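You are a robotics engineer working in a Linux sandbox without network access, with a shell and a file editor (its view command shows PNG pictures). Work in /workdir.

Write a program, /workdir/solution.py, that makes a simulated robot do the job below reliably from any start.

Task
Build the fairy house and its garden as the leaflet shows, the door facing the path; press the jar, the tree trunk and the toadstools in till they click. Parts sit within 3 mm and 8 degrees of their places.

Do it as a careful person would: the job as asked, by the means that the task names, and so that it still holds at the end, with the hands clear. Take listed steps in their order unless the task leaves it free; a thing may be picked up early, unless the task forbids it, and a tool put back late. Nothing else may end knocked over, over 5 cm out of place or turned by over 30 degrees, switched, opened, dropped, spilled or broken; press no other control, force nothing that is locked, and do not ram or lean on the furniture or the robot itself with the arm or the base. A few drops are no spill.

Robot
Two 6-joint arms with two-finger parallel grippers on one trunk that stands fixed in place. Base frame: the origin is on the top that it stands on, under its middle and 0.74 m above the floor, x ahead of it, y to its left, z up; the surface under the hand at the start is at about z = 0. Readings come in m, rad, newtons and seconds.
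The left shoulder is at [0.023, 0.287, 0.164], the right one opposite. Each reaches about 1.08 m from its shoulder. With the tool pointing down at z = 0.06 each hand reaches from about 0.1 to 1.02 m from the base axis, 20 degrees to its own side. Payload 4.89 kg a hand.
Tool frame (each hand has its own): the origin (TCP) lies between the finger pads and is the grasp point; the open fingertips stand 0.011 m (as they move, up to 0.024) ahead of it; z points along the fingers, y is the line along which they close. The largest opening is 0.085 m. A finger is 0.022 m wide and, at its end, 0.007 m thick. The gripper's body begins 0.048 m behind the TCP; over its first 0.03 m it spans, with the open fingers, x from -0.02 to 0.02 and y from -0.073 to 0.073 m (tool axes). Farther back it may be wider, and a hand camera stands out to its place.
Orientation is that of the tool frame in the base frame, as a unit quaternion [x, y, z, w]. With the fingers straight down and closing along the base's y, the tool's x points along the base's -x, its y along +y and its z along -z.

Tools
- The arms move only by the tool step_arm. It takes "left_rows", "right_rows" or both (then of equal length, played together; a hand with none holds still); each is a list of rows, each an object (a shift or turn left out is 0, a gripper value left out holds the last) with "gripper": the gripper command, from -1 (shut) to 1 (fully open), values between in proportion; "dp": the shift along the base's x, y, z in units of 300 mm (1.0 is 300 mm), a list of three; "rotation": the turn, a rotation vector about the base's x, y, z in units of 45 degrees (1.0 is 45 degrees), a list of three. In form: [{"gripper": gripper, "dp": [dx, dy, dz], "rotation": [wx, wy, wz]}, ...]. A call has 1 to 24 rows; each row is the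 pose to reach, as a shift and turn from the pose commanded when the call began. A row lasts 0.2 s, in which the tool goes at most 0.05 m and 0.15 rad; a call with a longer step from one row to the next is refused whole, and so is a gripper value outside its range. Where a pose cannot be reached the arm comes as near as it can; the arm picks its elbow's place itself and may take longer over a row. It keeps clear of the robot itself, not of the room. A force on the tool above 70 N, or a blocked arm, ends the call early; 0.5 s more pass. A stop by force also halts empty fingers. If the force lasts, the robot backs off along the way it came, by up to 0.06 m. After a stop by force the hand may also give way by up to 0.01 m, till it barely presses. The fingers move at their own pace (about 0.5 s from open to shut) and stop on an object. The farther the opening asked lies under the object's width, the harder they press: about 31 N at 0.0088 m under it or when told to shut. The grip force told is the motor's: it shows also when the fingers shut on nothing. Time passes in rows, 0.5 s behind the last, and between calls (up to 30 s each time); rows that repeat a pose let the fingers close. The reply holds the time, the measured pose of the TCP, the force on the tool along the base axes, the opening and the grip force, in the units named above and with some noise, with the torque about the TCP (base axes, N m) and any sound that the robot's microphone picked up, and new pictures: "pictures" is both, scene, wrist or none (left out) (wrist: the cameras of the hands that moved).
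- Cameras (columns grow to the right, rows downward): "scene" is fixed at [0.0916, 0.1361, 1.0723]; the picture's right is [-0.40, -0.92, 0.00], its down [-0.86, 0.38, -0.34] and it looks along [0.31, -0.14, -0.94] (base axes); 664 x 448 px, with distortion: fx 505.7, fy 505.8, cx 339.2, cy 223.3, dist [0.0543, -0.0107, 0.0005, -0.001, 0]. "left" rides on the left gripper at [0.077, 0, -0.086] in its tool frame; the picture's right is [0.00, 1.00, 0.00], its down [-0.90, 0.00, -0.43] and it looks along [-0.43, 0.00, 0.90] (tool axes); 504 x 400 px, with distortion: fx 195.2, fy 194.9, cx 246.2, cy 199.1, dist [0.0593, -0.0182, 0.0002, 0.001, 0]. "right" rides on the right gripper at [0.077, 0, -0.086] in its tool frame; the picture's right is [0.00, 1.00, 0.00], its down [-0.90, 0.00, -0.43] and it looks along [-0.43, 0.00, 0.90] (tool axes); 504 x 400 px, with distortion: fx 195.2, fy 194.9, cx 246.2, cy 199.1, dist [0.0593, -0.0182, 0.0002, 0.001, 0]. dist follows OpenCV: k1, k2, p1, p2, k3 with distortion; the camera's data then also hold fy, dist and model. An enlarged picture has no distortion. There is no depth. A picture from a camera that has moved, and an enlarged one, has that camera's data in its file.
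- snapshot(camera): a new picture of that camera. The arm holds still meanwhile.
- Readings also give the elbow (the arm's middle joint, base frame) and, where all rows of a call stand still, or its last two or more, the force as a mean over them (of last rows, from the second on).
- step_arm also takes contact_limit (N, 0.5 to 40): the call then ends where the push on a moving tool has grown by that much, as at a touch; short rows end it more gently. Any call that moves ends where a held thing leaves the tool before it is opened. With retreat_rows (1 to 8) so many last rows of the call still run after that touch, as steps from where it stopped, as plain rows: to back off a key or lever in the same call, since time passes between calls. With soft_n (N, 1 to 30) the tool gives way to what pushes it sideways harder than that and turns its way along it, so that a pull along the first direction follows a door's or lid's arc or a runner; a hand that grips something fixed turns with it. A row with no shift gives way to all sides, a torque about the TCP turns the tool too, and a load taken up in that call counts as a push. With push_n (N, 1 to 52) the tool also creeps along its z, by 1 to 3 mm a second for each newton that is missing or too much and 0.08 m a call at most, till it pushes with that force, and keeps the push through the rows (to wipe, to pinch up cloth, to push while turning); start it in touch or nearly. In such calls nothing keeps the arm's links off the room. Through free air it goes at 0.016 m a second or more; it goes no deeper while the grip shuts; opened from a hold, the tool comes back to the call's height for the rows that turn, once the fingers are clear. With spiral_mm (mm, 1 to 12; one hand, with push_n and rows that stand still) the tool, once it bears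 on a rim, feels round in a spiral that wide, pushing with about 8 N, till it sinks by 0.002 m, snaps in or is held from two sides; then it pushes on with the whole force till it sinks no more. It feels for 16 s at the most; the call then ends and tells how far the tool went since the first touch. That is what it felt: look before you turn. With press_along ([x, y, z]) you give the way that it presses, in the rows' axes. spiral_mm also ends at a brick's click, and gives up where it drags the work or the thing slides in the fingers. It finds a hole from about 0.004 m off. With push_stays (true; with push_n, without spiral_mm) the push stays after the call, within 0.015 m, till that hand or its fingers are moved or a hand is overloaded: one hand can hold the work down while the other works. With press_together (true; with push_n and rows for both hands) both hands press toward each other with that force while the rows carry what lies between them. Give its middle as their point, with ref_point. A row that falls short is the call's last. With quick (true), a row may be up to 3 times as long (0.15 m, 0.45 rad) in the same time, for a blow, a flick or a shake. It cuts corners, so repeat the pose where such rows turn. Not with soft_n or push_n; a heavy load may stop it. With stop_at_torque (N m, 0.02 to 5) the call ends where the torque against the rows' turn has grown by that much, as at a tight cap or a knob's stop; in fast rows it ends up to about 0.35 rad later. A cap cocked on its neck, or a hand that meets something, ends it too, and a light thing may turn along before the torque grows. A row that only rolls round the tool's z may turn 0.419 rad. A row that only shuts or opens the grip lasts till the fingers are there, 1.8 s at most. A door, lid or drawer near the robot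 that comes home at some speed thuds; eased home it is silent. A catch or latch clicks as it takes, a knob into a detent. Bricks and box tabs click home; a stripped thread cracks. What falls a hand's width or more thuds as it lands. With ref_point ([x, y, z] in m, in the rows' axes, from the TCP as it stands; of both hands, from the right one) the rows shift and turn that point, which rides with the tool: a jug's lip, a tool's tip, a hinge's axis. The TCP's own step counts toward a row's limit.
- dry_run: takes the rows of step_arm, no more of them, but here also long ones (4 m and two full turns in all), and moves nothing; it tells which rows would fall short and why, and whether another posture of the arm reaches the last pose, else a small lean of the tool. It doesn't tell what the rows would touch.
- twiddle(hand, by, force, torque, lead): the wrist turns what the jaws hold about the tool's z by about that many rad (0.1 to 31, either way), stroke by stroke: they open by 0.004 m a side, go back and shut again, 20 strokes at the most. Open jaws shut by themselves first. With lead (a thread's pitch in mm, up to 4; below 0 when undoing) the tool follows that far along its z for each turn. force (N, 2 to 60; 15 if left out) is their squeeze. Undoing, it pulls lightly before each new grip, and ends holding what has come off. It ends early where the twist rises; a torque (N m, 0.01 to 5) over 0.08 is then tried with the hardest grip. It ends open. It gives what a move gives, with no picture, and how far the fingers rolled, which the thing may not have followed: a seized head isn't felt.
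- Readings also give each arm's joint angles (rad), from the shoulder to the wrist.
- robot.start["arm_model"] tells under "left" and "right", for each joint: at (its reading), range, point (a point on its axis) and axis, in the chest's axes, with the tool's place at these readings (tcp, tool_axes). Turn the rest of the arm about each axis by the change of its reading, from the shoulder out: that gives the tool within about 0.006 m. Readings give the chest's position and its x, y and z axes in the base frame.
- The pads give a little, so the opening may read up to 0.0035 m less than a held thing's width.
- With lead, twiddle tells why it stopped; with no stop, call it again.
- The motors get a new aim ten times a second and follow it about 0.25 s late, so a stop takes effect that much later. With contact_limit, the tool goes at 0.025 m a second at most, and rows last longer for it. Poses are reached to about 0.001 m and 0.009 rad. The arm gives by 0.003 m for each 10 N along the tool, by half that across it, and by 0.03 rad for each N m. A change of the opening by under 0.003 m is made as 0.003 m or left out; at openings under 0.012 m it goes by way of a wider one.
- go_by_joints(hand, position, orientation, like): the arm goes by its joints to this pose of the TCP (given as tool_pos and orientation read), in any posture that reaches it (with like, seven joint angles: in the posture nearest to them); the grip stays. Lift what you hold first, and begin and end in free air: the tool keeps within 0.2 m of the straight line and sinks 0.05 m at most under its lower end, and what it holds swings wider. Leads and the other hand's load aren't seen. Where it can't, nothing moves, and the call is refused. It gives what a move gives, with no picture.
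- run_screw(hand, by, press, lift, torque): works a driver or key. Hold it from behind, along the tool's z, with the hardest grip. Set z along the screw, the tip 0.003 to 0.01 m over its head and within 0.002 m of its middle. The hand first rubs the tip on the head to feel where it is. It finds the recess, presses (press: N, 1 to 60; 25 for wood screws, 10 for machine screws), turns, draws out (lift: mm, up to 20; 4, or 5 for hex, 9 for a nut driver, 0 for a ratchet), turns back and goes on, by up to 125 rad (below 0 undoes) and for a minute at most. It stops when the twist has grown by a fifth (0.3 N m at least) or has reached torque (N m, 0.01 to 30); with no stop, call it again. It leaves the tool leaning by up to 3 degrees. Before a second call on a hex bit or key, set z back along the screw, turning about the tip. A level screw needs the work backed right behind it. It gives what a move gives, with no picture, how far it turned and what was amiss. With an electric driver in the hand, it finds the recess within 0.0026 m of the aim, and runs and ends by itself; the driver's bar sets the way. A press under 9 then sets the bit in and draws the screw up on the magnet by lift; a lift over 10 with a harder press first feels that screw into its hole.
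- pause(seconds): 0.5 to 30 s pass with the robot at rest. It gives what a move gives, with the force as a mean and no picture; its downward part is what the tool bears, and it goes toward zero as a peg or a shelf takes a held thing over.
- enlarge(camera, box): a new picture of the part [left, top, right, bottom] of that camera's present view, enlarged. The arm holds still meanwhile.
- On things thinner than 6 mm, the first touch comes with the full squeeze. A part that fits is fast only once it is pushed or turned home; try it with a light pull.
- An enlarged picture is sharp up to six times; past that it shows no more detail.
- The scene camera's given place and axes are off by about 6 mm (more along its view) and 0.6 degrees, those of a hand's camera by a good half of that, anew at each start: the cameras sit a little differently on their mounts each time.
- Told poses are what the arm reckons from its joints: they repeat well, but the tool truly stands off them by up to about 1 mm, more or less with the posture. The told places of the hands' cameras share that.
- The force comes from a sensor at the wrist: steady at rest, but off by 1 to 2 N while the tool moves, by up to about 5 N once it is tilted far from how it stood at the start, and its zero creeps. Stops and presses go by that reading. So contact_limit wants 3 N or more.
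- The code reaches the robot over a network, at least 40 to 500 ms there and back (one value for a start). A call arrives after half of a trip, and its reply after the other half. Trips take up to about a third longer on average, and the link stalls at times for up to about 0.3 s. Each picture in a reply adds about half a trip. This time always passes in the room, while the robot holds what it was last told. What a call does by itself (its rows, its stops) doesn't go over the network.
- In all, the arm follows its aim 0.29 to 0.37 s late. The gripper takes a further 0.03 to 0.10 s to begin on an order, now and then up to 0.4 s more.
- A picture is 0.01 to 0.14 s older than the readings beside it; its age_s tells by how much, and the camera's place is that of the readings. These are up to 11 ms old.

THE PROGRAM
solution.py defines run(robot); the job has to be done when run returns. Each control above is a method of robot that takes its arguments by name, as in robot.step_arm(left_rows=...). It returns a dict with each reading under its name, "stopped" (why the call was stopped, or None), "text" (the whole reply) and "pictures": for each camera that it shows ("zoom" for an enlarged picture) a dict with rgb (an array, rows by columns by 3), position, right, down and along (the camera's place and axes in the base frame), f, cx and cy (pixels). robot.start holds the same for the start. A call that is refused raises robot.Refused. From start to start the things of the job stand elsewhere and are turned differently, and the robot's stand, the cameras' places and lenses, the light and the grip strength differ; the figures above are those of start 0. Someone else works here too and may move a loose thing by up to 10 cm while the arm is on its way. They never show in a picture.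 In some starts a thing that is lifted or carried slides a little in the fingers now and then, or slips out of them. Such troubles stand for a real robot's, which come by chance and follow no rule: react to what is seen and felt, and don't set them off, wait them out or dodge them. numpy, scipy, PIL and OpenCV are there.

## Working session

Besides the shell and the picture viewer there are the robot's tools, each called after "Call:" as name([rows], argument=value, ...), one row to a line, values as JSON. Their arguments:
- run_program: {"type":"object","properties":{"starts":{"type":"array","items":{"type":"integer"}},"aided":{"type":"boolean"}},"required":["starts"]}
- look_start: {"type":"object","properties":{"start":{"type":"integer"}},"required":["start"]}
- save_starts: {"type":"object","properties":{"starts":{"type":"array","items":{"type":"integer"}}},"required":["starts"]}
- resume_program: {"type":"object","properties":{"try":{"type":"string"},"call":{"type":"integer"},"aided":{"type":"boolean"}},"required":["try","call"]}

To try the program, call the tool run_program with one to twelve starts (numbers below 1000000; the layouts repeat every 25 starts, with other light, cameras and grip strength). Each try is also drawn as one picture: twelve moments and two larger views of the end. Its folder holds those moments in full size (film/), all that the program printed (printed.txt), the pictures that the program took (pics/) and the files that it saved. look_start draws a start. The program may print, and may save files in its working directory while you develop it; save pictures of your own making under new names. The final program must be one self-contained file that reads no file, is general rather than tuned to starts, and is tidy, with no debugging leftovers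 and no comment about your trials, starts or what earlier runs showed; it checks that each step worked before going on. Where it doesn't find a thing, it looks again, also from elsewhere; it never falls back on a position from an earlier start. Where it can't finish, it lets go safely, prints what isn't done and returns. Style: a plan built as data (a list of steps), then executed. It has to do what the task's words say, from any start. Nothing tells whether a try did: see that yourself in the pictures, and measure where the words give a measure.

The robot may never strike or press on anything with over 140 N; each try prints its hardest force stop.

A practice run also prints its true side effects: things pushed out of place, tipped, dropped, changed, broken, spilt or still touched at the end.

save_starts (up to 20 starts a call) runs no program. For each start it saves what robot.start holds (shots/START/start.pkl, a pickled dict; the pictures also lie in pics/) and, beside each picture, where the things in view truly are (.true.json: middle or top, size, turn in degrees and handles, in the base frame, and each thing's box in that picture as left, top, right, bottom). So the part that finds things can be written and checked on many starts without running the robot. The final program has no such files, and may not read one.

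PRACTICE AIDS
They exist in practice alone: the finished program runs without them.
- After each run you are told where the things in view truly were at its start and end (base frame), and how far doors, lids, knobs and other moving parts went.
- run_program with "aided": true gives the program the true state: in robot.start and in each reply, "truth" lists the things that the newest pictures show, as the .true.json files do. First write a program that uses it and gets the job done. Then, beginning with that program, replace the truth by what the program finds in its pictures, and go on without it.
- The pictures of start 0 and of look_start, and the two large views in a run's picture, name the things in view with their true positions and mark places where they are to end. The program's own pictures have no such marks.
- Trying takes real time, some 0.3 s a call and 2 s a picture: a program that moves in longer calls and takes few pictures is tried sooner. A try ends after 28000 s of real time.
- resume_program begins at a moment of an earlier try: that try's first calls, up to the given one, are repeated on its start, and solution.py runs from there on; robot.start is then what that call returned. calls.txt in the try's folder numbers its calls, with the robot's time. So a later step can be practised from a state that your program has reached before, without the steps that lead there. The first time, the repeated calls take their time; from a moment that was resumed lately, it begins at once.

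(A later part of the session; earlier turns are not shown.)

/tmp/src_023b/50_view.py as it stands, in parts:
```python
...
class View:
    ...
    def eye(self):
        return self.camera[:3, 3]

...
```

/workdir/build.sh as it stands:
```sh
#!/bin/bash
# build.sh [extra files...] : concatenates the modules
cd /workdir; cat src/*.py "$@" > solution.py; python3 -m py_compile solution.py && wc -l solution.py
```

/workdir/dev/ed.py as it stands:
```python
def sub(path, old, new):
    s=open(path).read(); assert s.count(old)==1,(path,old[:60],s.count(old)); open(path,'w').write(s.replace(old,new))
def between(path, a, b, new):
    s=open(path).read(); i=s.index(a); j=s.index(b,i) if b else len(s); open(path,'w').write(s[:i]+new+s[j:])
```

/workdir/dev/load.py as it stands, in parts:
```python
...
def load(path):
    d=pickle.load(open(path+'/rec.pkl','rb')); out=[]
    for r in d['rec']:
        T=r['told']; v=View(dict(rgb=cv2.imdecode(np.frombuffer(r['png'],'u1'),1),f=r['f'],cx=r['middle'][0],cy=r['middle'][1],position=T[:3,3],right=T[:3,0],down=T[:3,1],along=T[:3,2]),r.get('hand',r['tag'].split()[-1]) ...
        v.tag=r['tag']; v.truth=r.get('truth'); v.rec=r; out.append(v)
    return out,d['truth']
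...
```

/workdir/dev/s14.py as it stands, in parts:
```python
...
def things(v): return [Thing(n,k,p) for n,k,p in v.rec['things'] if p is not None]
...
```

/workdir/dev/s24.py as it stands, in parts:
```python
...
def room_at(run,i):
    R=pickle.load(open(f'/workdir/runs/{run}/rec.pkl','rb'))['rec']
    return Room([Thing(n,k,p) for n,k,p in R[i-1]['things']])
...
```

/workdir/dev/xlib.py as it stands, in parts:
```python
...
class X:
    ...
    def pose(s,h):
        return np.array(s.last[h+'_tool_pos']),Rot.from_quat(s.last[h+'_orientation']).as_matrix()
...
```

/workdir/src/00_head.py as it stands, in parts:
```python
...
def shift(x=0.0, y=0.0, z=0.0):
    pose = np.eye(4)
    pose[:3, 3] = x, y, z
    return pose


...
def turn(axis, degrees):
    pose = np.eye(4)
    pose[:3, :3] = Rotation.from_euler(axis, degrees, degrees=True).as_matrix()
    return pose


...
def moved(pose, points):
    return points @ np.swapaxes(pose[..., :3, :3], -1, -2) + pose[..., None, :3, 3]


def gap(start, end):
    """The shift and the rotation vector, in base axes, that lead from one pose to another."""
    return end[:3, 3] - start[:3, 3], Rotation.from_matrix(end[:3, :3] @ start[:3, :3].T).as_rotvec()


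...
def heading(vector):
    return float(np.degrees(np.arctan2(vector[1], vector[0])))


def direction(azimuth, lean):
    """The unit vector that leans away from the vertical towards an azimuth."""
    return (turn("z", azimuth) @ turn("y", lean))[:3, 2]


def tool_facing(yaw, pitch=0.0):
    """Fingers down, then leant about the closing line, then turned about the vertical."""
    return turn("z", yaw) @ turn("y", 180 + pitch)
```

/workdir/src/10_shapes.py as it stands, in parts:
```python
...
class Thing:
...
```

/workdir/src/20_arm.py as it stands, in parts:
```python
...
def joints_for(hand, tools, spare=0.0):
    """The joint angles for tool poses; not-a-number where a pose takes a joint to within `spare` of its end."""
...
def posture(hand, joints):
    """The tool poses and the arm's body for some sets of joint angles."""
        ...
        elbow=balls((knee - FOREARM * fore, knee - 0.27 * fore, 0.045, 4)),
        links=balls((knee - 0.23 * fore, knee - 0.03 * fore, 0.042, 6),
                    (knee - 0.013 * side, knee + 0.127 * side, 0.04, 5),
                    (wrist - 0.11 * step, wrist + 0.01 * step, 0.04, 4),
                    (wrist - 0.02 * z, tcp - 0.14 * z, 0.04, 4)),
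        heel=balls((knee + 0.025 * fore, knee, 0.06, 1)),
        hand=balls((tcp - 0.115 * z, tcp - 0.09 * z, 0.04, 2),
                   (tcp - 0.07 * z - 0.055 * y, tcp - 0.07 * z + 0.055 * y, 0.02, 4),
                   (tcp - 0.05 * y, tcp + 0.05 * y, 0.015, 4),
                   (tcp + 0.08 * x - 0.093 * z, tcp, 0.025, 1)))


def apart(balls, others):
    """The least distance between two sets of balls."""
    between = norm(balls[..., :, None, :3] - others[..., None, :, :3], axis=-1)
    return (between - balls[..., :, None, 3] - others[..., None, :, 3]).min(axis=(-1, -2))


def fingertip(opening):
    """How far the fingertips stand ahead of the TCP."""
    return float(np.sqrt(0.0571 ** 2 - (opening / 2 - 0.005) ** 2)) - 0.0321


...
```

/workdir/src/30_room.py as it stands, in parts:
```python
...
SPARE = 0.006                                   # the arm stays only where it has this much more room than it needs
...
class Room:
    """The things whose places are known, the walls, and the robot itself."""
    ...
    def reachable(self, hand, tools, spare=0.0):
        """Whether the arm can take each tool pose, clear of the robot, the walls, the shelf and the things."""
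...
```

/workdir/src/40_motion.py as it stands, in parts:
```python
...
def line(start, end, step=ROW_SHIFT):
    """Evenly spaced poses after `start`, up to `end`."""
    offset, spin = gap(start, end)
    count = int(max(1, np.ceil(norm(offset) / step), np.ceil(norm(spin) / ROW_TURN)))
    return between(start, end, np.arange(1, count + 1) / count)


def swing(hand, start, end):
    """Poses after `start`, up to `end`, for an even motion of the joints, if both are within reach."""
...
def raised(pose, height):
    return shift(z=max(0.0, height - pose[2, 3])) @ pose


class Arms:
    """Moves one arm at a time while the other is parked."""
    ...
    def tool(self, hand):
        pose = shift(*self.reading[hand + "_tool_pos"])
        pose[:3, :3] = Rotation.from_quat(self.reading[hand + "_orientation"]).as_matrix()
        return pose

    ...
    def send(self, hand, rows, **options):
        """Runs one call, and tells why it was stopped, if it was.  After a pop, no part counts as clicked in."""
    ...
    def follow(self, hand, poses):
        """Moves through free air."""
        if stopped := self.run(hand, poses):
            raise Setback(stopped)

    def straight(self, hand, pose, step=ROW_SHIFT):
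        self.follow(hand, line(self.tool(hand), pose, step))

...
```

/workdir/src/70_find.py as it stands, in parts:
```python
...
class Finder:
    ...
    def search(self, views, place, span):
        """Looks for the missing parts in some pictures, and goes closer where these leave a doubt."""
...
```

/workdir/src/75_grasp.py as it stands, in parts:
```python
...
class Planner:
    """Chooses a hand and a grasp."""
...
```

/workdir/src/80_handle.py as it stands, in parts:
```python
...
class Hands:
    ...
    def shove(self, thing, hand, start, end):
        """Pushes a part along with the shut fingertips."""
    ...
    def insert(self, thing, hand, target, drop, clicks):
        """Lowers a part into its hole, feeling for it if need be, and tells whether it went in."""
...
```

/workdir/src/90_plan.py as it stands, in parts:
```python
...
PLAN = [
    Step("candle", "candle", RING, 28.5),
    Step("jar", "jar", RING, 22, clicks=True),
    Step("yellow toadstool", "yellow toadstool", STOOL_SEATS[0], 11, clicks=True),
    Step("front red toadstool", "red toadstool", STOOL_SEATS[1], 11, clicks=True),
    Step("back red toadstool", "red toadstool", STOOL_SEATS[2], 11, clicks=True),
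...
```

```bash
cd /workdir; cat > dev/probe3.py <<'E'

def run(robot):
    room = Room([Thing(n, n) for n in ("slab", "leaflet")])
    arms = Arms(robot, room)
    print(robot.start['left_tool_pos'], robot.start['left_width'])
    hov = np.eye(4); hov[:3,:3] = Rotation.from_matrix(np.array([[-0.371,-0.136,-0.919],[-0.051,0.991,-0.126],[0.927,0,-0.375]])).as_matrix(); hov[:3,3]=[0.1776,0.4659,0.0544]
    def rows(poses): return [{"dp": list(o / 0.3), "rotation": list(s / (np.pi / 4))} for o, s in (gap(arms.tool('left'), p) for p in poses)]
    L=line(arms.tool('left'),hov)
    r=robot.dry_run(left_rows=rows(L)); print(r['text'])
    for dx in (0.01,0.02,0.03,0.04,0.06):
        for dz in (0,-0.034):
            r=robot.dry_run(left_rows=rows([shift(dx,0,dz)@hov])); print(dx,dz,r['text'][:400])
    arms.send('left',rows(L)+rows(L[-1:])); print(arms.reading['text'])
E
./build.sh dev/probe3.py
```

```text
2071 solution.py
```

Call:
resume_program(try="031_start114", call=403, aided=true)

```text
start 114: the program ran to its end; ended at 776 s after 12 calls; force stops 0; side effects: none; picture: runs/032_start114/film.png
truly, at the start (base frame, m): garden slab middle [0.332, 0.059, 0.016], turned -91.0 degrees; small electric candle middle [0.215, 0.219, 0.037], turned 90.0 degrees; spotted roof middle [0.35, 0.361, 0.043], turned 91.0 degrees; tree crown middle [0.238, 0.371, 0.037], turned 91.0 degrees; little bird middle [0.27, 0.318, 0.024], turned -89.0 degrees; picket fence middle [0.175, -0.168, 0.029], turned -90.0 degrees; picket fence middle [0.175, -0.262, 0.029], turned -90.0 degrees; picket fence middle [0.23, -0.168, 0.029], turned -90.0 degrees; picket fence middle [0.23, -0.262, 0.029], turned -90.0 degrees; garden arch middle [0.35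, -0.215, 0.042], turned -90.0 degrees; cottage jar middle [0.364, 0.269, 0.057], turned -54.0 degrees; tree trunk middle [0.305, 0.243, 0.043], turned 91.0 degrees; toadstool middle [0.238, -0.342, 0.01], turned -64.0 degrees; toadstool middle [0.366, -0.348, 0.01], turned -46.0 degrees; toadstool middle [0.241, -0.1, 0.01], turned -152.0 degrees; fairy house leaflet middle [0.539, 0.027, 0.133], turned -90.0 degrees
truly, at the end (base frame, m): garden slab middle [0.332, 0.059, 0.016], turned -91.0 degrees; spotted roof middle [0.363, 0.059, 0.117], turned 43.0 degrees; tree crown middle [0.389, 0.145, 0.081], turned 63.0 degrees; little bird middle [0.39, 0.145, 0.106], turned -91.0 degrees; picket fence middle [0.175, -0.168, 0.029], turned -90.0 degrees; picket fence middle [0.175, -0.262, 0.029], turned -90.0 degrees; picket fence middle [0.23, -0.168, 0.029], turned -90.0 degrees; picket fence middle [0.23, -0.262, 0.029], turned -90.0 degrees; garden arch middle [0.35, -0.215, 0.042], turned -90.0 degrees; cottage jar middle [0.362, 0.058, 0.061], turned -90.0 degrees; tree trunk middle [0.389, 0.144, 0.047], turned 80.0 degrees; toadstool middle [0.383, -0.02, 0.032], turned 162.0 degrees; toadstool middle [0.309, 0.001, 0.032], turned -78.0 degrees; toadstool middle [0.312, 0.118, 0.032], turned -157.0 degrees; house board middle [0.289, 0.313, 0.009], turned -89.0 degrees; yellow t-shirt middle [0.483, 0.619, 0.032], its own corners (two of the hem, then the upper outer ends) [[0.404, 0.615, 0.001], [0.476, 0.623, 0.001], [0.532, 0.521, 0.001], [0.428, 0.696, 0.001]], the middle of its top edge [0.567, 0.596, 0.005], 21% lying open
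[0.1474, 0.5791, 0.1009] 0.0375
left hand would fall short: row 7, 8 (row 7: the arm would meet the robot's body; short by 0.009 m and 0.07 rad; no clear posture reaches the last pose from here; it does with the tool turned by [-0.192, -0.035, 0.489] rad about the base axes)
0.01 0 every row is in reach
0.01 -0.034 every row is in reach
0.02 0 every row is in reach
0.02 -0.034 every row is in reach
0.03 0 every row is in reach
0.03 -0.034 every row is in reach
0.04 0 every row is in reach
0.04 -0.034 every row is in reach
0.06 0 every row is in reach
0.06 -0.034 every row is in reach
t: 776.3
left_tool_pos: [0.1715, 0.4886, 0.0643]
left_orientation: [-0.116, 0.869, -0.037, -0.48]
left_force: [0.5, 2.1, -0.2]
left_ft_torque: [-0.24, 0.06, 0.16]
left_width: 0.0375
left_gripper_force: 0.1
left_joint angles: [-0.759, 0.019, 0.0, 2.484, 1.574, 2.028, -0.262]
left_elbow: [0.071, 0.4209, 0.589]
left hand out of reach, approached as far as the arm can: row 7 (row 7: the arm would meet the robot's body; short by 0.009 m and 0.07 rad)
right_tool_pos: [0.3792, -0.5199, 0.2698]
right_orientation: [-0.002, 1.0, 0.002, -0.003]
right_force: [-0.6, 0.1, -0.6]
right_ft_torque: [-0.01, -0.08, 0.01]
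right_width: 0.0851
right_gripper_force: 0.0
right_joint angles: [-0.714, -0.442, 0.0, 2.105, 1.655, 1.573, -0.717]
right_elbow: [-0.073, -0.2958, 0.548]
left joints allow a turn about the tool's z of: [0.0, -1.571]
chest position: [-0.0001, 0.0, 0.1641]
chest axes: [[1.0, -0.0001, 0.0], [0.0001, 1.0, 0.0], [0.0, 0.0, 1.0]]
head pan, tilt: [0.108, 1.063]
```

```bash
cd /workdir; ./build.sh; cd dev; cat > s61.py <<'E'
from load import *
np.set_printoptions(linewidth=200,suppress=True)
for J in ([-1.41,-0.58,2.61,1.78,1.85,-0.74],[-0.759,0.019,2.484,1.574,2.028,-0.262],[-0.71,0.09,2.46,1.54,2.02,-0.23],[-0.62,0.21,2.42,1.49,2.01,-0.19]):
    T,b=posture('left',np.array([J])); A=np.hstack([b.links,b.hand])[0]; B=b.root[0]
    D=norm(A[:,None,:3]-B[None,:,:3],axis=-1)-A[:,None,3]-B[None,:,3]
    print(T[0,:3,3].round(3)); print(D.min(axis=1).round(3)); print(D.argmin(axis=1))
E
python3 s61.py; grep -l "dry_run" *.py
```

```text
2058 solution.py
[0.152 0.565 0.096]
[0.069 0.08  0.093 0.107 0.099 0.096 0.101 0.102 0.108 0.114 0.109 0.102 0.129 0.149 0.173 0.182 0.152 0.124 0.101 0.09  0.08  0.133 0.107 0.083 0.056 0.121 0.104 0.087 0.067 0.05 ]
[18 17 16 15  4  4  4  4  4 12 12 12  7  7  7  8  7  7  7  7  6  5  6  7  7  2  2  6  7  5]
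[0.171 0.488 0.064]
[0.078 0.093 0.11  0.129 0.146 0.149 0.158 0.159 0.163 0.154 0.15  0.144 0.168 0.189 0.209 0.219 0.187 0.158 0.13  0.114 0.099 0.126 0.112 0.1   0.085 0.078 0.062 0.052 0.05  0.072]
[18 17 16 15  4  4  4  4 13 13 13 13 12  7  7  8  7  7  6  6  6  2  2  6  7  1  1  1  1  5]
[0.174 0.48  0.061]
[0.08  0.096 0.114 0.133 0.154 0.159 0.169 0.169 0.17  0.161 0.157 0.151 0.175 0.197 0.216 0.226 0.194 0.164 0.135 0.118 0.103 0.126 0.113 0.104 0.088 0.075 0.059 0.051 0.05  0.078]
[18 17 16 15 14  4  4  4 13 13 13 13 12  7  7  8  7  7  6  6  6  2  2  6  7  1  1  1  1  5]
[0.178 0.466 0.056]
[0.083 0.1   0.12  0.14  0.162 0.176 0.186 0.186 0.181 0.173 0.169 0.163 0.187 0.21  0.228 0.239 0.206 0.175 0.145 0.127 0.11  0.127 0.115 0.109 0.096 0.073 0.058 0.05  0.052 0.089]
[18 17 16 16 15  4  4  4 13 13 13 13 12  7  7  8  7  7  6  6  1  1  1  1  7  1  1  1  1  5]
e5.py
e6.py
probe2.py
probe3.py
```

```bash
cd /workdir; cat > dev/probe3.py <<'E'

import pickle
def run(robot):
    room = Room([Thing(n, n) for n in ("slab", "leaflet")])
    arms = Arms(robot, room); rng=np.random.default_rng(1); out=[]
    def rows(poses): return [{"dp": list(o / 0.3), "rotation": list(s / (np.pi / 4))} for o, s in (gap(arms.tool('left'), p) for p in poses)]
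    arms.straight('left', shift(0.3,0.45,0.12)@tool_facing(0,-20)) 
    while len(out)<500:
        az=rng.uniform(-80,80); r=rng.uniform(0.09,0.22); d=direction(az,90)
        T=shift(*(np.array([0.06,0.42,rng.uniform(0.015,0.12)])+r*d))@tool_facing(rng.uniform(-180,180),rng.uniform(0,90))@turn('z',rng.choice([0,180]))
        J=joints_for('left',T[None])
        if np.isnan(J).any(): continue
        b=posture('left',J)[1]; c=apart(np.hstack([b.links,b.hand]),b.root)[0]
        if not 0.03<c<0.075: continue
        J0=joints_for('left',np.array([arms.tool('left'),shift(*0.1*d)@T]))
        if np.isnan(J0).any(): continue
        way=posture('left',np.linspace(J0[0],J0[1],5)[1:])[0]
        try: txt=robot.dry_run(left_rows=rows([*way,T]))['text']
        except robot.Refused as e: txt='refused'
        out.append((T,J[0],c,txt))
    pickle.dump(out,open('probe.pkl','wb'))
E
./build.sh dev/probe3.py
```

```text
2079 solution.py
```

Call:
resume_program(try="031_start114", call=403, aided=true)

```text
start 114: the program crashed; ended at 773 s after 1 calls; force stops 0; side effects: none; picture: runs/033_start114/film.png
truly, at the start (base frame, m): garden slab middle [0.332, 0.059, 0.016], turned -91.0 degrees; small electric candle middle [0.215, 0.219, 0.037], turned 90.0 degrees; spotted roof middle [0.35, 0.361, 0.043], turned 91.0 degrees; tree crown middle [0.238, 0.371, 0.037], turned 91.0 degrees; little bird middle [0.27, 0.318, 0.024], turned -89.0 degrees; picket fence middle [0.175, -0.168, 0.029], turned -90.0 degrees; picket fence middle [0.175, -0.262, 0.029], turned -90.0 degrees; picket fence middle [0.23, -0.168, 0.029], turned -90.0 degrees; picket fence middle [0.23, -0.262, 0.029], turned -90.0 degrees; garden arch middle [0.35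, -0.215, 0.042], turned -90.0 degrees; cottage jar middle [0.364, 0.269, 0.057], turned -54.0 degrees; tree trunk middle [0.305, 0.243, 0.043], turned 91.0 degrees; toadstool middle [0.238, -0.342, 0.01], turned -64.0 degrees; toadstool middle [0.366, -0.348, 0.01], turned -46.0 degrees; toadstool middle [0.241, -0.1, 0.01], turned -152.0 degrees; fairy house leaflet middle [0.539, 0.027, 0.133], turned -90.0 degrees
truly, at the end (base frame, m): garden slab middle [0.332, 0.059, 0.016], turned -91.0 degrees; spotted roof middle [0.363, 0.059, 0.117], turned 43.0 degrees; chimney pot middle [0.158, 0.458, 0.008], turned 141.0 degrees; picket fence middle [0.175, -0.168, 0.029], turned -90.0 degrees; picket fence middle [0.175, -0.262, 0.029], turned -90.0 degrees; picket fence middle [0.23, -0.168, 0.029], turned -90.0 degrees; picket fence middle [0.23, -0.262, 0.029], turned -90.0 degrees; garden arch middle [0.35, -0.215, 0.042], turned -90.0 degrees; cottage jar middle [0.362, 0.058, 0.061], turned -90.0 degrees; toadstool middle [0.383, -0.02, 0.032], turned 162.0 degrees; toadstool middle [0.309, 0.001, 0.032], turned -78.0 degrees; house board middle [0.289, 0.313, 0.009], turned -89.0 degrees; yellow t-shirt middle [0.483, 0.619, 0.032], its own corners (two of the hem, then the upper outer ends) [[0.404, 0.615, 0.001], [0.476, 0.623, 0.001], [0.532, 0.521, 0.001], [0.428, 0.696, 0.001]], the middle of its top edge [0.567, 0.596, 0.005], 21% lying open; garden board middle [0.265, -0.215, 0.009], turned -90.0 degrees
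Traceback (most recent call last):
  File "solution.py", line 2065, in run
    arms.straight('left', shift(0.3,0.45,0.12)@tool_facing(0,-20))
    ~~~~~~~~~~~~~^^^^^^^^^^^^^^^^^^^^^^^^^^^^^^^^^^^^^^^^^^^^^^^^^
  File "solution.py", line 641, in straight
    self.follow(hand, line(self.tool(hand), pose, step))
    ~~~~~~~~~~~^^^^^^^^^^^^^^^^^^^^^^^^^^^^^^^^^^^^^^^^^
  File "solution.py", line 637, in follow
    if stopped := self.run(hand, poses):
                  ~~~~~~~~^^^^^^^^^^^^^
  File "solution.py", line 632, in run
    raise Setback("the arm fell short of its aim")
<run_path>.Setback: the arm fell short of its aim
```

```bash
cd /workdir; python3 - <<'E'
import sys; sys.path.insert(0,'dev')
from ed import sub
sub('dev/probe3.py',"arms.straight('left', shift(0.3,0.45,0.12)@tool_facing(0,-20)) ","arms.follow('left', swing('left',arms.tool('left'),shift(0.38,0.5,0.2)@tool_facing(0)))")
E
./build.sh dev/probe3.py
```

```text
2079 solution.py
```

Call:
resume_program(try="031_start114", call=403, aided=true)

```text
start 114: the program ran to its end; ended at 874 s after 501 calls; force stops 0; side effects: none; picture: runs/034_start114/film.png
truly, at the start (base frame, m): garden slab middle [0.332, 0.059, 0.016], turned -91.0 degrees; small electric candle middle [0.215, 0.219, 0.037], turned 90.0 degrees; spotted roof middle [0.35, 0.361, 0.043], turned 91.0 degrees; tree crown middle [0.238, 0.371, 0.037], turned 91.0 degrees; little bird middle [0.27, 0.318, 0.024], turned -89.0 degrees; picket fence middle [0.175, -0.168, 0.029], turned -90.0 degrees; picket fence middle [0.175, -0.262, 0.029], turned -90.0 degrees; picket fence middle [0.23, -0.168, 0.029], turned -90.0 degrees; picket fence middle [0.23, -0.262, 0.029], turned -90.0 degrees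; garden arch middle [0.35, -0.215, 0.042], turned -90.0 degrees; cottage jar middle [0.364, 0.269, 0.057], turned -54.0 degrees; tree trunk middle [0.305, 0.243, 0.043], turned 91.0 degrees; toadstool middle [0.238, -0.342, 0.01], turned -64.0 degrees; toadstool middle [0.366, -0.348, 0.01], turned -46.0 degrees; toadstool middle [0.241, -0.1, 0.01], turned -152.0 degrees; fairy house leaflet middle [0.539, 0.027, 0.133], turned -90.0 degrees
truly, at the end (base frame, m): garden slab middle [0.332, 0.059, 0.016], turned -91.0 degrees; spotted roof middle [0.363, 0.059, 0.117], turned 43.0 degrees; chimney pot middle [0.158, 0.458, 0.008], turned 141.0 degrees; tree crown middle [0.389, 0.145, 0.081], turned 63.0 degrees; little bird middle [0.39, 0.145, 0.106], turned -91.0 degrees; picket fence middle [0.175, -0.168, 0.029], turned -90.0 degrees; picket fence middle [0.175, -0.262, 0.029], turned -90.0 degrees; picket fence middle [0.23, -0.168, 0.029], turned -90.0 degrees; picket fence middle [0.23, -0.262, 0.029], turned -90.0 degrees; garden arch middle [0.35, -0.215, 0.042], turned -90.0 degrees; cottage jar middle [0.362, 0.058, 0.061], turned -90.0 degrees; tree trunk middle [0.389, 0.144, 0.047], turned 80.0 degrees; toadstool middle [0.383, -0.02, 0.032], turned 162.0 degrees; toadstool middle [0.309, 0.001, 0.032], turned -78.0 degrees; toadstool middle [0.312, 0.118, 0.032], turned -157.0 degrees; yellow t-shirt middle [0.483, 0.619, 0.032], its own corners (two of the hem, then the upper outer ends) [[0.404, 0.615, 0.001], [0.476, 0.623, 0.001], [0.532, 0.521, 0.001], [0.428, 0.696, 0.001]], the middle of its top edge [0.567, 0.596, 0.005], 21% lying open
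```

```bash
cd /workdir; ./build.sh; cd dev; cat > s62.py <<'E'
from load import *
import re,collections
np.set_printoptions(linewidth=200,suppress=True)
O=pickle.load(open('/workdir/runs/034_start114/probe.pkl','rb'))
print(collections.Counter(re.sub(r'[-\d.]+','#',o[3])[:110] if 'row 5 (' not in o[3] else 'row5:'+re.sub(r'[-\d.]+','#',o[3])[40:85] for o in O).most_common(8))
rows=[]
for T,J,c,txt in O:
    ok='every row' in txt; bad='short: row 5 (' in txt
    if not(ok or bad): continue
    b=posture('left',J[None])[1]; A=np.hstack([b.links,b.hand])[0]; B=b.root[0]
    D=(norm(A[:,None,:3]-B[None,:,:3],axis=-1)-A[:,None,3]-B[None,:,3])
    rows.append((ok,c,D[:19].min(),D[19:21].min(),D[21:25].min(),D[25:29].min(),D[29].min(),D.min(axis=0).argmin(),np.hypot(T[0,3]-.06,T[1,3]-.42), float(re.search(r'short by ([\d.]+)',txt)[1]) if bad and 'short by' in txt else 0))
R=np.array(rows); print(len(R),R[:,0].sum())
print(R[(R[:,0]==0)&(R[:,1]>0.037)].round(3)[:40])
for k in range(2,7): print(k,np.sort(R[R[:,0]==1,k])[:8].round(3))
E
python3 s62.py
```

```text
2058 solution.py
[('every row is in reach', 399), ("row5:: the arm would meet the robot's body; short ", 48), ('left hand would fall short: row #, # (row #: joint # at its end (# is at the shoulder); short by # m and # rad', 38), ("left hand would fall short: row #, # (row #: the arm would meet the robot's body; short by # m and # rad; anot", 7), ('left hand would fall short: row #, #, # (row #: joint # at its end (# is at the shoulder); short by # m and # ', 5), ("left hand would fall short: row # (row #: the arm would meet the robot's body; short by # m and # rad; another", 2), ("left hand would fall short: row #, # (row #: the arm would meet the robot's body; short by # m and # rad; no c", 1)]
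447 399.0
[[0.    0.045 0.073 0.093 0.078 0.045 0.058 0.    0.127 0.009]
 [0.    0.04  0.071 0.1   0.067 0.04  0.097 1.    0.162 0.092]
 [0.    0.04  0.081 0.1   0.094 0.04  0.083 0.    0.117 0.012]
 [0.    0.04  0.072 0.077 0.068 0.046 0.04  6.    0.119 0.009]
 [0.    0.04  0.072 0.084 0.078 0.04  0.043 0.    0.114 0.01 ]
 [0.    0.038 0.071 0.077 0.068 0.051 0.038 6.    0.124 0.003]
 [0.    0.039 0.071 0.077 0.058 0.039 0.048 1.    0.123 0.008]
 [0.    0.041 0.08  0.1   0.083 0.041 0.077 1.    0.12  0.011]
 [0.    0.046 0.089 0.104 0.088 0.046 0.101 6.    0.121 0.003]
 [0.    0.047 0.073 0.088 0.075 0.047 0.16  0.    0.123 0.005]
 [0.    0.039 0.09  0.106 0.103 0.039 0.105 0.    0.119 0.007]
 [0.    0.038 0.072 0.073 0.059 0.038 0.042 1.    0.114 0.015]]
2 [0.037 0.04  0.041 0.041 0.041 0.041 0.042 0.043]
3 [0.034 0.036 0.037 0.041 0.045 0.046 0.047 0.05 ]
4 [0.03  0.031 0.031 0.031 0.032 0.032 0.034 0.035]
5 [0.031 0.031 0.031 0.031 0.032 0.032 0.033 0.033]
6 [0.031 0.031 0.032 0.032 0.033 0.034 0.035 0.035]
```

```bash
cd /workdir; python3 - <<'E'
import glob,re,collections
S=collections.defaultdict(list)
for f in sorted(glob.glob('runs/0[1-3]*_start*/log.txt')):
    if int(f[5:8])<18: continue
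    L=open(f).read().split('\n')
    for i,l in enumerate(L):
        m=re.match(r'\s*[\d.]+ (PLAN|SHOVE) (.*?) (#\d+ (\w+) cost ([\d.]+) w (\d+) open \S+ lean (\S+)|(left|right))',l)
        if not m or l.endswith('SEAT'): continue
        nxt=[]
        for k in L[i+1:i+14]:
            if 'examine' in k: break
            nxt.append(k)
        bad=[k for k in nxt if ' ! ' in k]
        key=(m[1],m[2].replace('front ','').replace('back ',''),m[6])
        S[key].append((f[5:8]+'/'+f.split('start')[1].split('/')[0],m[5],m[7],bad[0].split('!')[1][9:45] if bad else 'ok'))
for k,v in sorted(S.items(),key=str):
    print(k,len(v),'ok',sum(x[3]=='ok' for x in v),[x for x in v if x[3]!='ok'][:4], [x[0] for x in v if x[3]=='ok'][:6])
E
```

```text
('PLAN', 'arch', '43') 6 ok 6 [] ['022/1', '022/18', '022/18', '022/22', '023/3', '023/7']
('PLAN', 'arch', '72') 1 ok 1 [] ['023/7']
('PLAN', 'bird', '12') 4 ok 3 [('028/60', '2.4', '17/17', ' stopped in row 3 (left hand): the h')] ['023/46', '024/35', '030/110']
('PLAN', 'bird', '13') 1 ok 1 [] ['031/121']
('PLAN', 'bird', '14') 16 ok 12 [('026/71', '2.9', '1/20', 'the fingers met something on their w'), ('028/96', '3.1', '0/26', ' stopped in row 3 (left hand): the h'), ('030/102', '3.2', '0/26', ' stopped in row 3 (left hand): the h'), ('031/102', '3.2', '0/26', 'the fingers closed to 10 mm on the b')] ['023/46', '024/77', '024/77', '026/63', '026/71', '027/88']
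('PLAN', 'bird', '15') 13 ok 10 [('023/46', '3.0', '1/20', ' stopped in row 4 (left hand): the h'), ('023/52', '3.0', '0/26', 'the fingers closed to 0 mm on the bi'), ('023/52', '3.3', '0/26', 'the fingers closed to 0 mm on the bi')] ['023/27', '023/27', '023/27', '023/27', '023/38', '023/46']
('PLAN', 'bird', '16') 18 ok 18 [] ['022/13', '022/13', '022/13', '022/13', '022/13', '022/21']
('PLAN', 'bird', '20') 2 ok 0 [('022/13', '12.0', '17/17', 'the fingers closed to 10 mm on the b'), ('022/2', '24.2', '51/16', 'the fingers closed to 0 mm on the bi')] []
('PLAN', 'bird', '22') 8 ok 8 [] ['022/13', '022/21', '023/27', '023/27', '023/52', '024/77']
('PLAN', 'bird', '26') 2 ok 1 [('023/52', '10.3', '17/17', 'the fingers closed to 15 mm on the b')] ['022/2']
('PLAN', 'bird', '34') 9 ok 6 [('022/13', '6.8', '0/67', 'the fingers closed to 16 mm on the b'), ('022/2', '4.7', '34/66', ' stopped in row 3 (left hand): the h'), ('022/21', '2.3', '0/25', 'the fingers closed to 18 mm on the b')] ['022/13', '022/21', '022/21', '022/21', '023/38', '028/96']
('PLAN', 'bird', '6') 1 ok 1 [] ['031/113']
('PLAN', 'chimney pot', '14') 2 ok 2 [] ['027/65', '027/90']
('PLAN', 'chimney pot', '16') 1 ok 0 [('031/114', '9.2', '68/68', 'the fingers closed to 11 mm on the c')] []
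('PLAN', 'chimney pot', '24') 12 ok 4 [('027/64', '6.4', '51/51', 'the fingers closed to 20 mm on the c'), ('031/114', '7.0', '68/68', 'the fingers closed to 19 mm on the c'), ('031/114', '7.1', '68/68', 'the arm fell short of its aim'), ('031/114', '7.7', '68/68', 'the arm fell short of its aim')] ['024/43', '026/39', '028/68', '031/118']
('PLAN', 'jar', '58') 63 ok 62 [('024/31', '3.0', '30/60', ' stopped in row 3 (left hand): the h')] ['024/28', '024/31', '024/32', '024/35', '024/35', '024/41']
('PLAN', 'jar', '78') 5 ok 5 [] ['024/41', '028/59', '030/109', '030/66', '031/116']
('PLAN', 'left fence', '58') 9 ok 9 [] ['022/1', '022/1', '022/18', '022/18', '022/18', '022/18']
('PLAN', 'left side fence', '32') 1 ok 0 [('023/7', '19.0', '0/0', 'the fingers closed to 35 mm on the l')] []
('PLAN', 'left side fence', '34') 1 ok 1 [] ['023/7']
('PLAN', 'left side fence', '58') 7 ok 7 [] ['022/1', '022/1', '022/18', '022/18', '022/22', '023/3']
('PLAN', 'left side fence', '6') 2 ok 2 [] ['023/7', '031/116']
('PLAN', 'red toadstool', '12') 2 ok 2 [] ['024/35', '030/110']
('PLAN', 'red toadstool', '14') 10 ok 10 [] ['024/31', '024/49', '026/33', '027/58', '027/58', '028/56']
('PLAN', 'red toadstool', '22') 9 ok 2 [('026/33', '7.1', '0/0', ' stopped in row 4 (right hand): the '), ('027/88', '8.6', '34/34', 'the fingers met something on their w'), ('027/88', '8.8', '34/34', 'the fingers met something on their w'), ('027/88', '8.9', '34/34', 'the fingers met something on their w')] ['027/58', '027/88']
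('PLAN', 'red toadstool', '24') 6 ok 6 [] ['024/35', '024/47', '028/60', '028/96', '030/110', '031/122']
('PLAN', 'red toadstool', '26') 33 ok 31 [('027/58', '4.2', '45/62', 'e back red toadstool is not where it'), ('031/119', '2.1', '33/40', ' stopped in row 3 (right hand): the ')] ['024/28', '024/31', '024/32', '024/41', '024/48', '024/49']
('PLAN', 'red toadstool', '32') 1 ok 1 [] ['026/63']
('PLAN', 'red toadstool', '42') 31 ok 30 [('028/53', '1.3', '0/0', 'the fingers closed to 38 mm on the f')] ['024/28', '024/32', '024/43', '024/47', '024/49', '024/49']
('PLAN', 'right fence', '58') 7 ok 7 [] ['022/1', '022/18', '022/18', '022/22', '023/3', '023/7']
('PLAN', 'right fence', '6') 1 ok 1 [] ['023/7']
('PLAN', 'right side fence', '58') 1 ok 1 [] ['023/3']
('PLAN', 'tree crown', '43') 3 ok 1 [('028/102', '2.2', '22/22', 'the fingers closed to 38 mm on the t'), ('028/102', '1.8', '26/26', 'the fingers closed to 38 mm on the t')] ['027/65']
('PLAN', 'yellow toadstool', '14') 1 ok 1 [] ['028/68']
('PLAN', 'yellow toadstool', '22') 4 ok 0 [('022/18', '13.5', '17/17', 'the fingers closed to 0 mm on the ye'), ('024/43', '12.9', '0/0', 'the fingers closed to 17 mm on the y'), ('028/68', '14.1', '0/0', ' stopped in row 6 (right hand): the '), ('031/118', '13.4', '0/0', 'the fingers closed to 15 mm on the y')] []
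('PLAN', 'yellow toadstool', '24') 8 ok 8 [] ['026/33', '026/34', '027/65', '027/90', '028/59', '030/109']
('PLAN', 'yellow toadstool', '26') 7 ok 7 [] ['023/7', '023/7', '026/36', '027/44', '028/56', '028/56']
('PLAN', 'yellow toadstool', '42') 26 ok 25 [('026/33', '2.1', '0/0', 'the fingers closed to 36 mm on the y')] ['024/31', '024/41', '024/42', '024/43', '026/29', '026/36']
('SHOVE', 'arch', None) 1 ok 1 [] ['023/7']
('SHOVE', 'left side fence', None) 1 ok 1 [] ['023/7']
('SHOVE', 'yellow toadstool', None) 2 ok 2 [] ['028/68', '028/68']
```

```bash
cd /workdir; sed -i 's/(tcp - 0.05 \* y, tcp + 0.05 \* y, 0.015, 4)/(tcp - 0.04 * y, tcp + 0.04 * y, 0.028, 4)/' src/20_arm.py; ./build.sh; cd dev; cat > s63.py <<'E'
from s24 import *
import time
np.set_printoptions(linewidth=200,suppress=True)
run='031_start114'
room=room_at(run,94)
class Rb: start={}
arms=Arms(Rb,room); pl=Planner(arms); th=room.things['chimney pot']; print(th.centre, heading(th.pose[:3,2]))
print(moved(room.things['left board'].pose,room.things['left board'].points).round(3))
for yaw in (heading(th.pose[:3,2]),heading(th.pose[:3,2])+180):
  for pitch in range(-80,81,10):
    T=shift(*th.centre)@tool_facing(yaw,pitch)@shift(z=0.004-fingertip(.016)); T=raised(T,0.02)
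    J=joints_for('left',T[None])
    s=''
    if not np.isnan(J).any():
        b=posture('left',J)[1]; s='%.3f'%apart(np.hstack([b.links,b.hand]),b.root)[0]
    print('%.0f'%yaw,pitch,J.round(2),s,[bool(room.reachable('left',shift(z=l)@T[None],sp)[0]) for sp in (0,SPARE) for l in (0,.04,.08)])
t=time.time()
try:
    h,a,b=pl.shove(th); print(h,a.round(3),b[:3,3].round(3),time.time()-t)
except Setback as e: print(e)
E
OPENBLAS_NUM_THREADS=1 python3 s63.py
```

```text
2058 solution.py
[0.21108746 0.43666213 0.00761724] 85.04570938566071
[[ 0.173  0.413 -0.   ]
 [ 0.173  0.413  0.018]
 [ 0.172  0.412 -0.   ]
 [ 0.172  0.412  0.018]
 [ 0.171  0.412 -0.   ]
 [ 0.171  0.412  0.018]
 [ 0.17   0.411 -0.   ]
 [ 0.17   0.411  0.018]
 [ 0.169  0.411 -0.   ]
 [ 0.169  0.411  0.018]
 [ 0.168  0.41  -0.   ]
 [ 0.168  0.41   0.018]
 [ 0.168  0.409 -0.   ]
 [ 0.168  0.409  0.018]
 [ 0.167  0.408 -0.   ]
 [ 0.167  0.408  0.018]
 [ 0.167  0.406 -0.   ]
 [ 0.167  0.406  0.018]
 [ 0.169  0.217 -0.   ]
 [ 0.169  0.217  0.018]
 [ 0.17   0.216 -0.   ]
 [ 0.17   0.216  0.018]
 [ 0.17   0.215 -0.   ]
 [ 0.17   0.215  0.018]
 [ 0.171  0.214 -0.   ]
 [ 0.171  0.214  0.018]
 [ 0.172  0.214 -0.   ]
 [ 0.172  0.214  0.018]
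 [ 0.173  0.213 -0.   ]
 [ 0.173  0.213  0.018]
 [ 0.174  0.213 -0.   ]
 [ 0.174  0.213  0.018]
 [ 0.175  0.213 -0.   ]
 [ 0.175  0.213  0.018]
 [ 0.405  0.215 -0.   ]
 [ 0.405  0.215  0.018]
 [ 0.406  0.215 -0.   ]
 [ 0.406  0.215  0.018]
 [ 0.407  0.216 -0.   ]
 [ 0.407  0.216  0.018]
 [ 0.408  0.217 -0.   ]
 [ 0.408  0.217  0.018]
 [ 0.408  0.218 -0.   ]
 [ 0.408  0.218  0.018]
 [ 0.409  0.219 -0.   ]
 [ 0.409  0.219  0.018]
 [ 0.409  0.22  -0.   ]
 [ 0.409  0.22   0.018]
 [ 0.407  0.409 -0.   ]
 [ 0.407  0.409  0.018]
 [ 0.407  0.41  -0.   ]
 [ 0.407  0.41   0.018]
 [ 0.407  0.411 -0.   ]
 [ 0.407  0.411  0.018]
 [ 0.406  0.412 -0.   ]
 [ 0.406  0.412  0.018]
 [ 0.406  0.413 -0.   ]
 [ 0.406  0.413  0.018]
 [ 0.405  0.414 -0.   ]
 [ 0.405  0.414  0.018]
 [ 0.404  0.414 -0.   ]
 [ 0.404  0.414  0.018]
 [ 0.402  0.415 -0.   ]
 [ 0.402  0.415  0.018]]
85 -80 [[nan nan nan nan nan nan]]  [False, False, False, False, False, False]
85 -70 [[nan nan nan nan nan nan]]  [False, False, False, False, False, False]
85 -60 [[nan nan nan nan nan nan]]  [False, False, False, False, False, False]
85 -50 [[nan nan nan nan nan nan]]  [False, False, False, False, False, False]
85 -40 [[nan nan nan nan nan nan]]  [False, False, False, False, False, False]
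85 -30 [[nan nan nan nan nan nan]]  [False, False, False, False, False, False]
85 -20 [[nan nan nan nan nan nan]]  [False, False, False, False, False, False]
85 -10 [[nan nan nan nan nan nan]]  [False, False, False, False, False, False]
85 0 [[nan nan nan nan nan nan]]  [False, False, False, False, False, False]
85 10 [[nan nan nan nan nan nan]]  [False, False, False, False, False, False]
85 20 [[-1.37 -0.84  2.83  1.64  1.53  0.11]] -0.059 [False, False, False, False, False, False]
85 30 [[-1.39 -0.55  2.78  1.71  1.53  0.08]] -0.048 [False, False, False, False, False, False]
85 40 [[-1.41 -0.29  2.73  1.74  1.52  0.06]] -0.028 [False, False, False, False, False, False]
85 50 [[-1.42 -0.07  2.66  1.72  1.52  0.04]] -0.006 [False, False, False, False, False, False]
85 60 [[-1.43  0.13  2.59  1.67  1.52  0.03]] 0.017 [False, False, False, False, False, False]
85 70 [[-1.43  0.31  2.52  1.6   1.52  0.02]] 0.033 [False, False, False, False, False, False]
85 80 [[-1.43  0.47  2.45  1.52  1.52  0.01]] 0.033 [False, False, False, False, False, False]
265 -80 [[nan nan nan nan nan nan]]  [False, False, False, False, False, False]
265 -70 [[nan nan nan nan nan nan]]  [False, False, False, False, False, False]
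265 -60 [[nan nan nan nan nan nan]]  [False, False, False, False, False, False]
265 -50 [[nan nan nan nan nan nan]]  [False, False, False, False, False, False]
265 -40 [[nan nan nan nan nan nan]]  [False, False, False, False, False, False]
265 -30 [[nan nan nan nan nan nan]]  [False, False, False, False, False, False]
265 -20 [[nan nan nan nan nan nan]]  [False, False, False, False, False, False]
265 -10 [[nan nan nan nan nan nan]]  [False, False, False, False, False, False]
265 0 [[nan nan nan nan nan nan]]  [False, False, False, False, False, False]
265 10 [[nan nan nan nan nan nan]]  [False, False, False, False, False, False]
265 20 [[nan nan nan nan nan nan]]  [False, False, False, False, False, False]
265 30 [[nan nan nan nan nan nan]]  [False, False, False, False, False, False]
265 40 [[nan nan nan nan nan nan]]  [False, False, False, False, False, False]
265 50 [[nan nan nan nan nan nan]]  [False, False, False, False, False, False]
265 60 [[nan nan nan nan nan nan]]  [False, False, False, False, False, False]
265 70 [[nan nan nan nan nan nan]]  [False, False, False, False, False, False]
265 80 [[nan nan nan nan nan nan]]  [False, False, False, False, False, False]
the fingers cannot get at the chimney pot
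```

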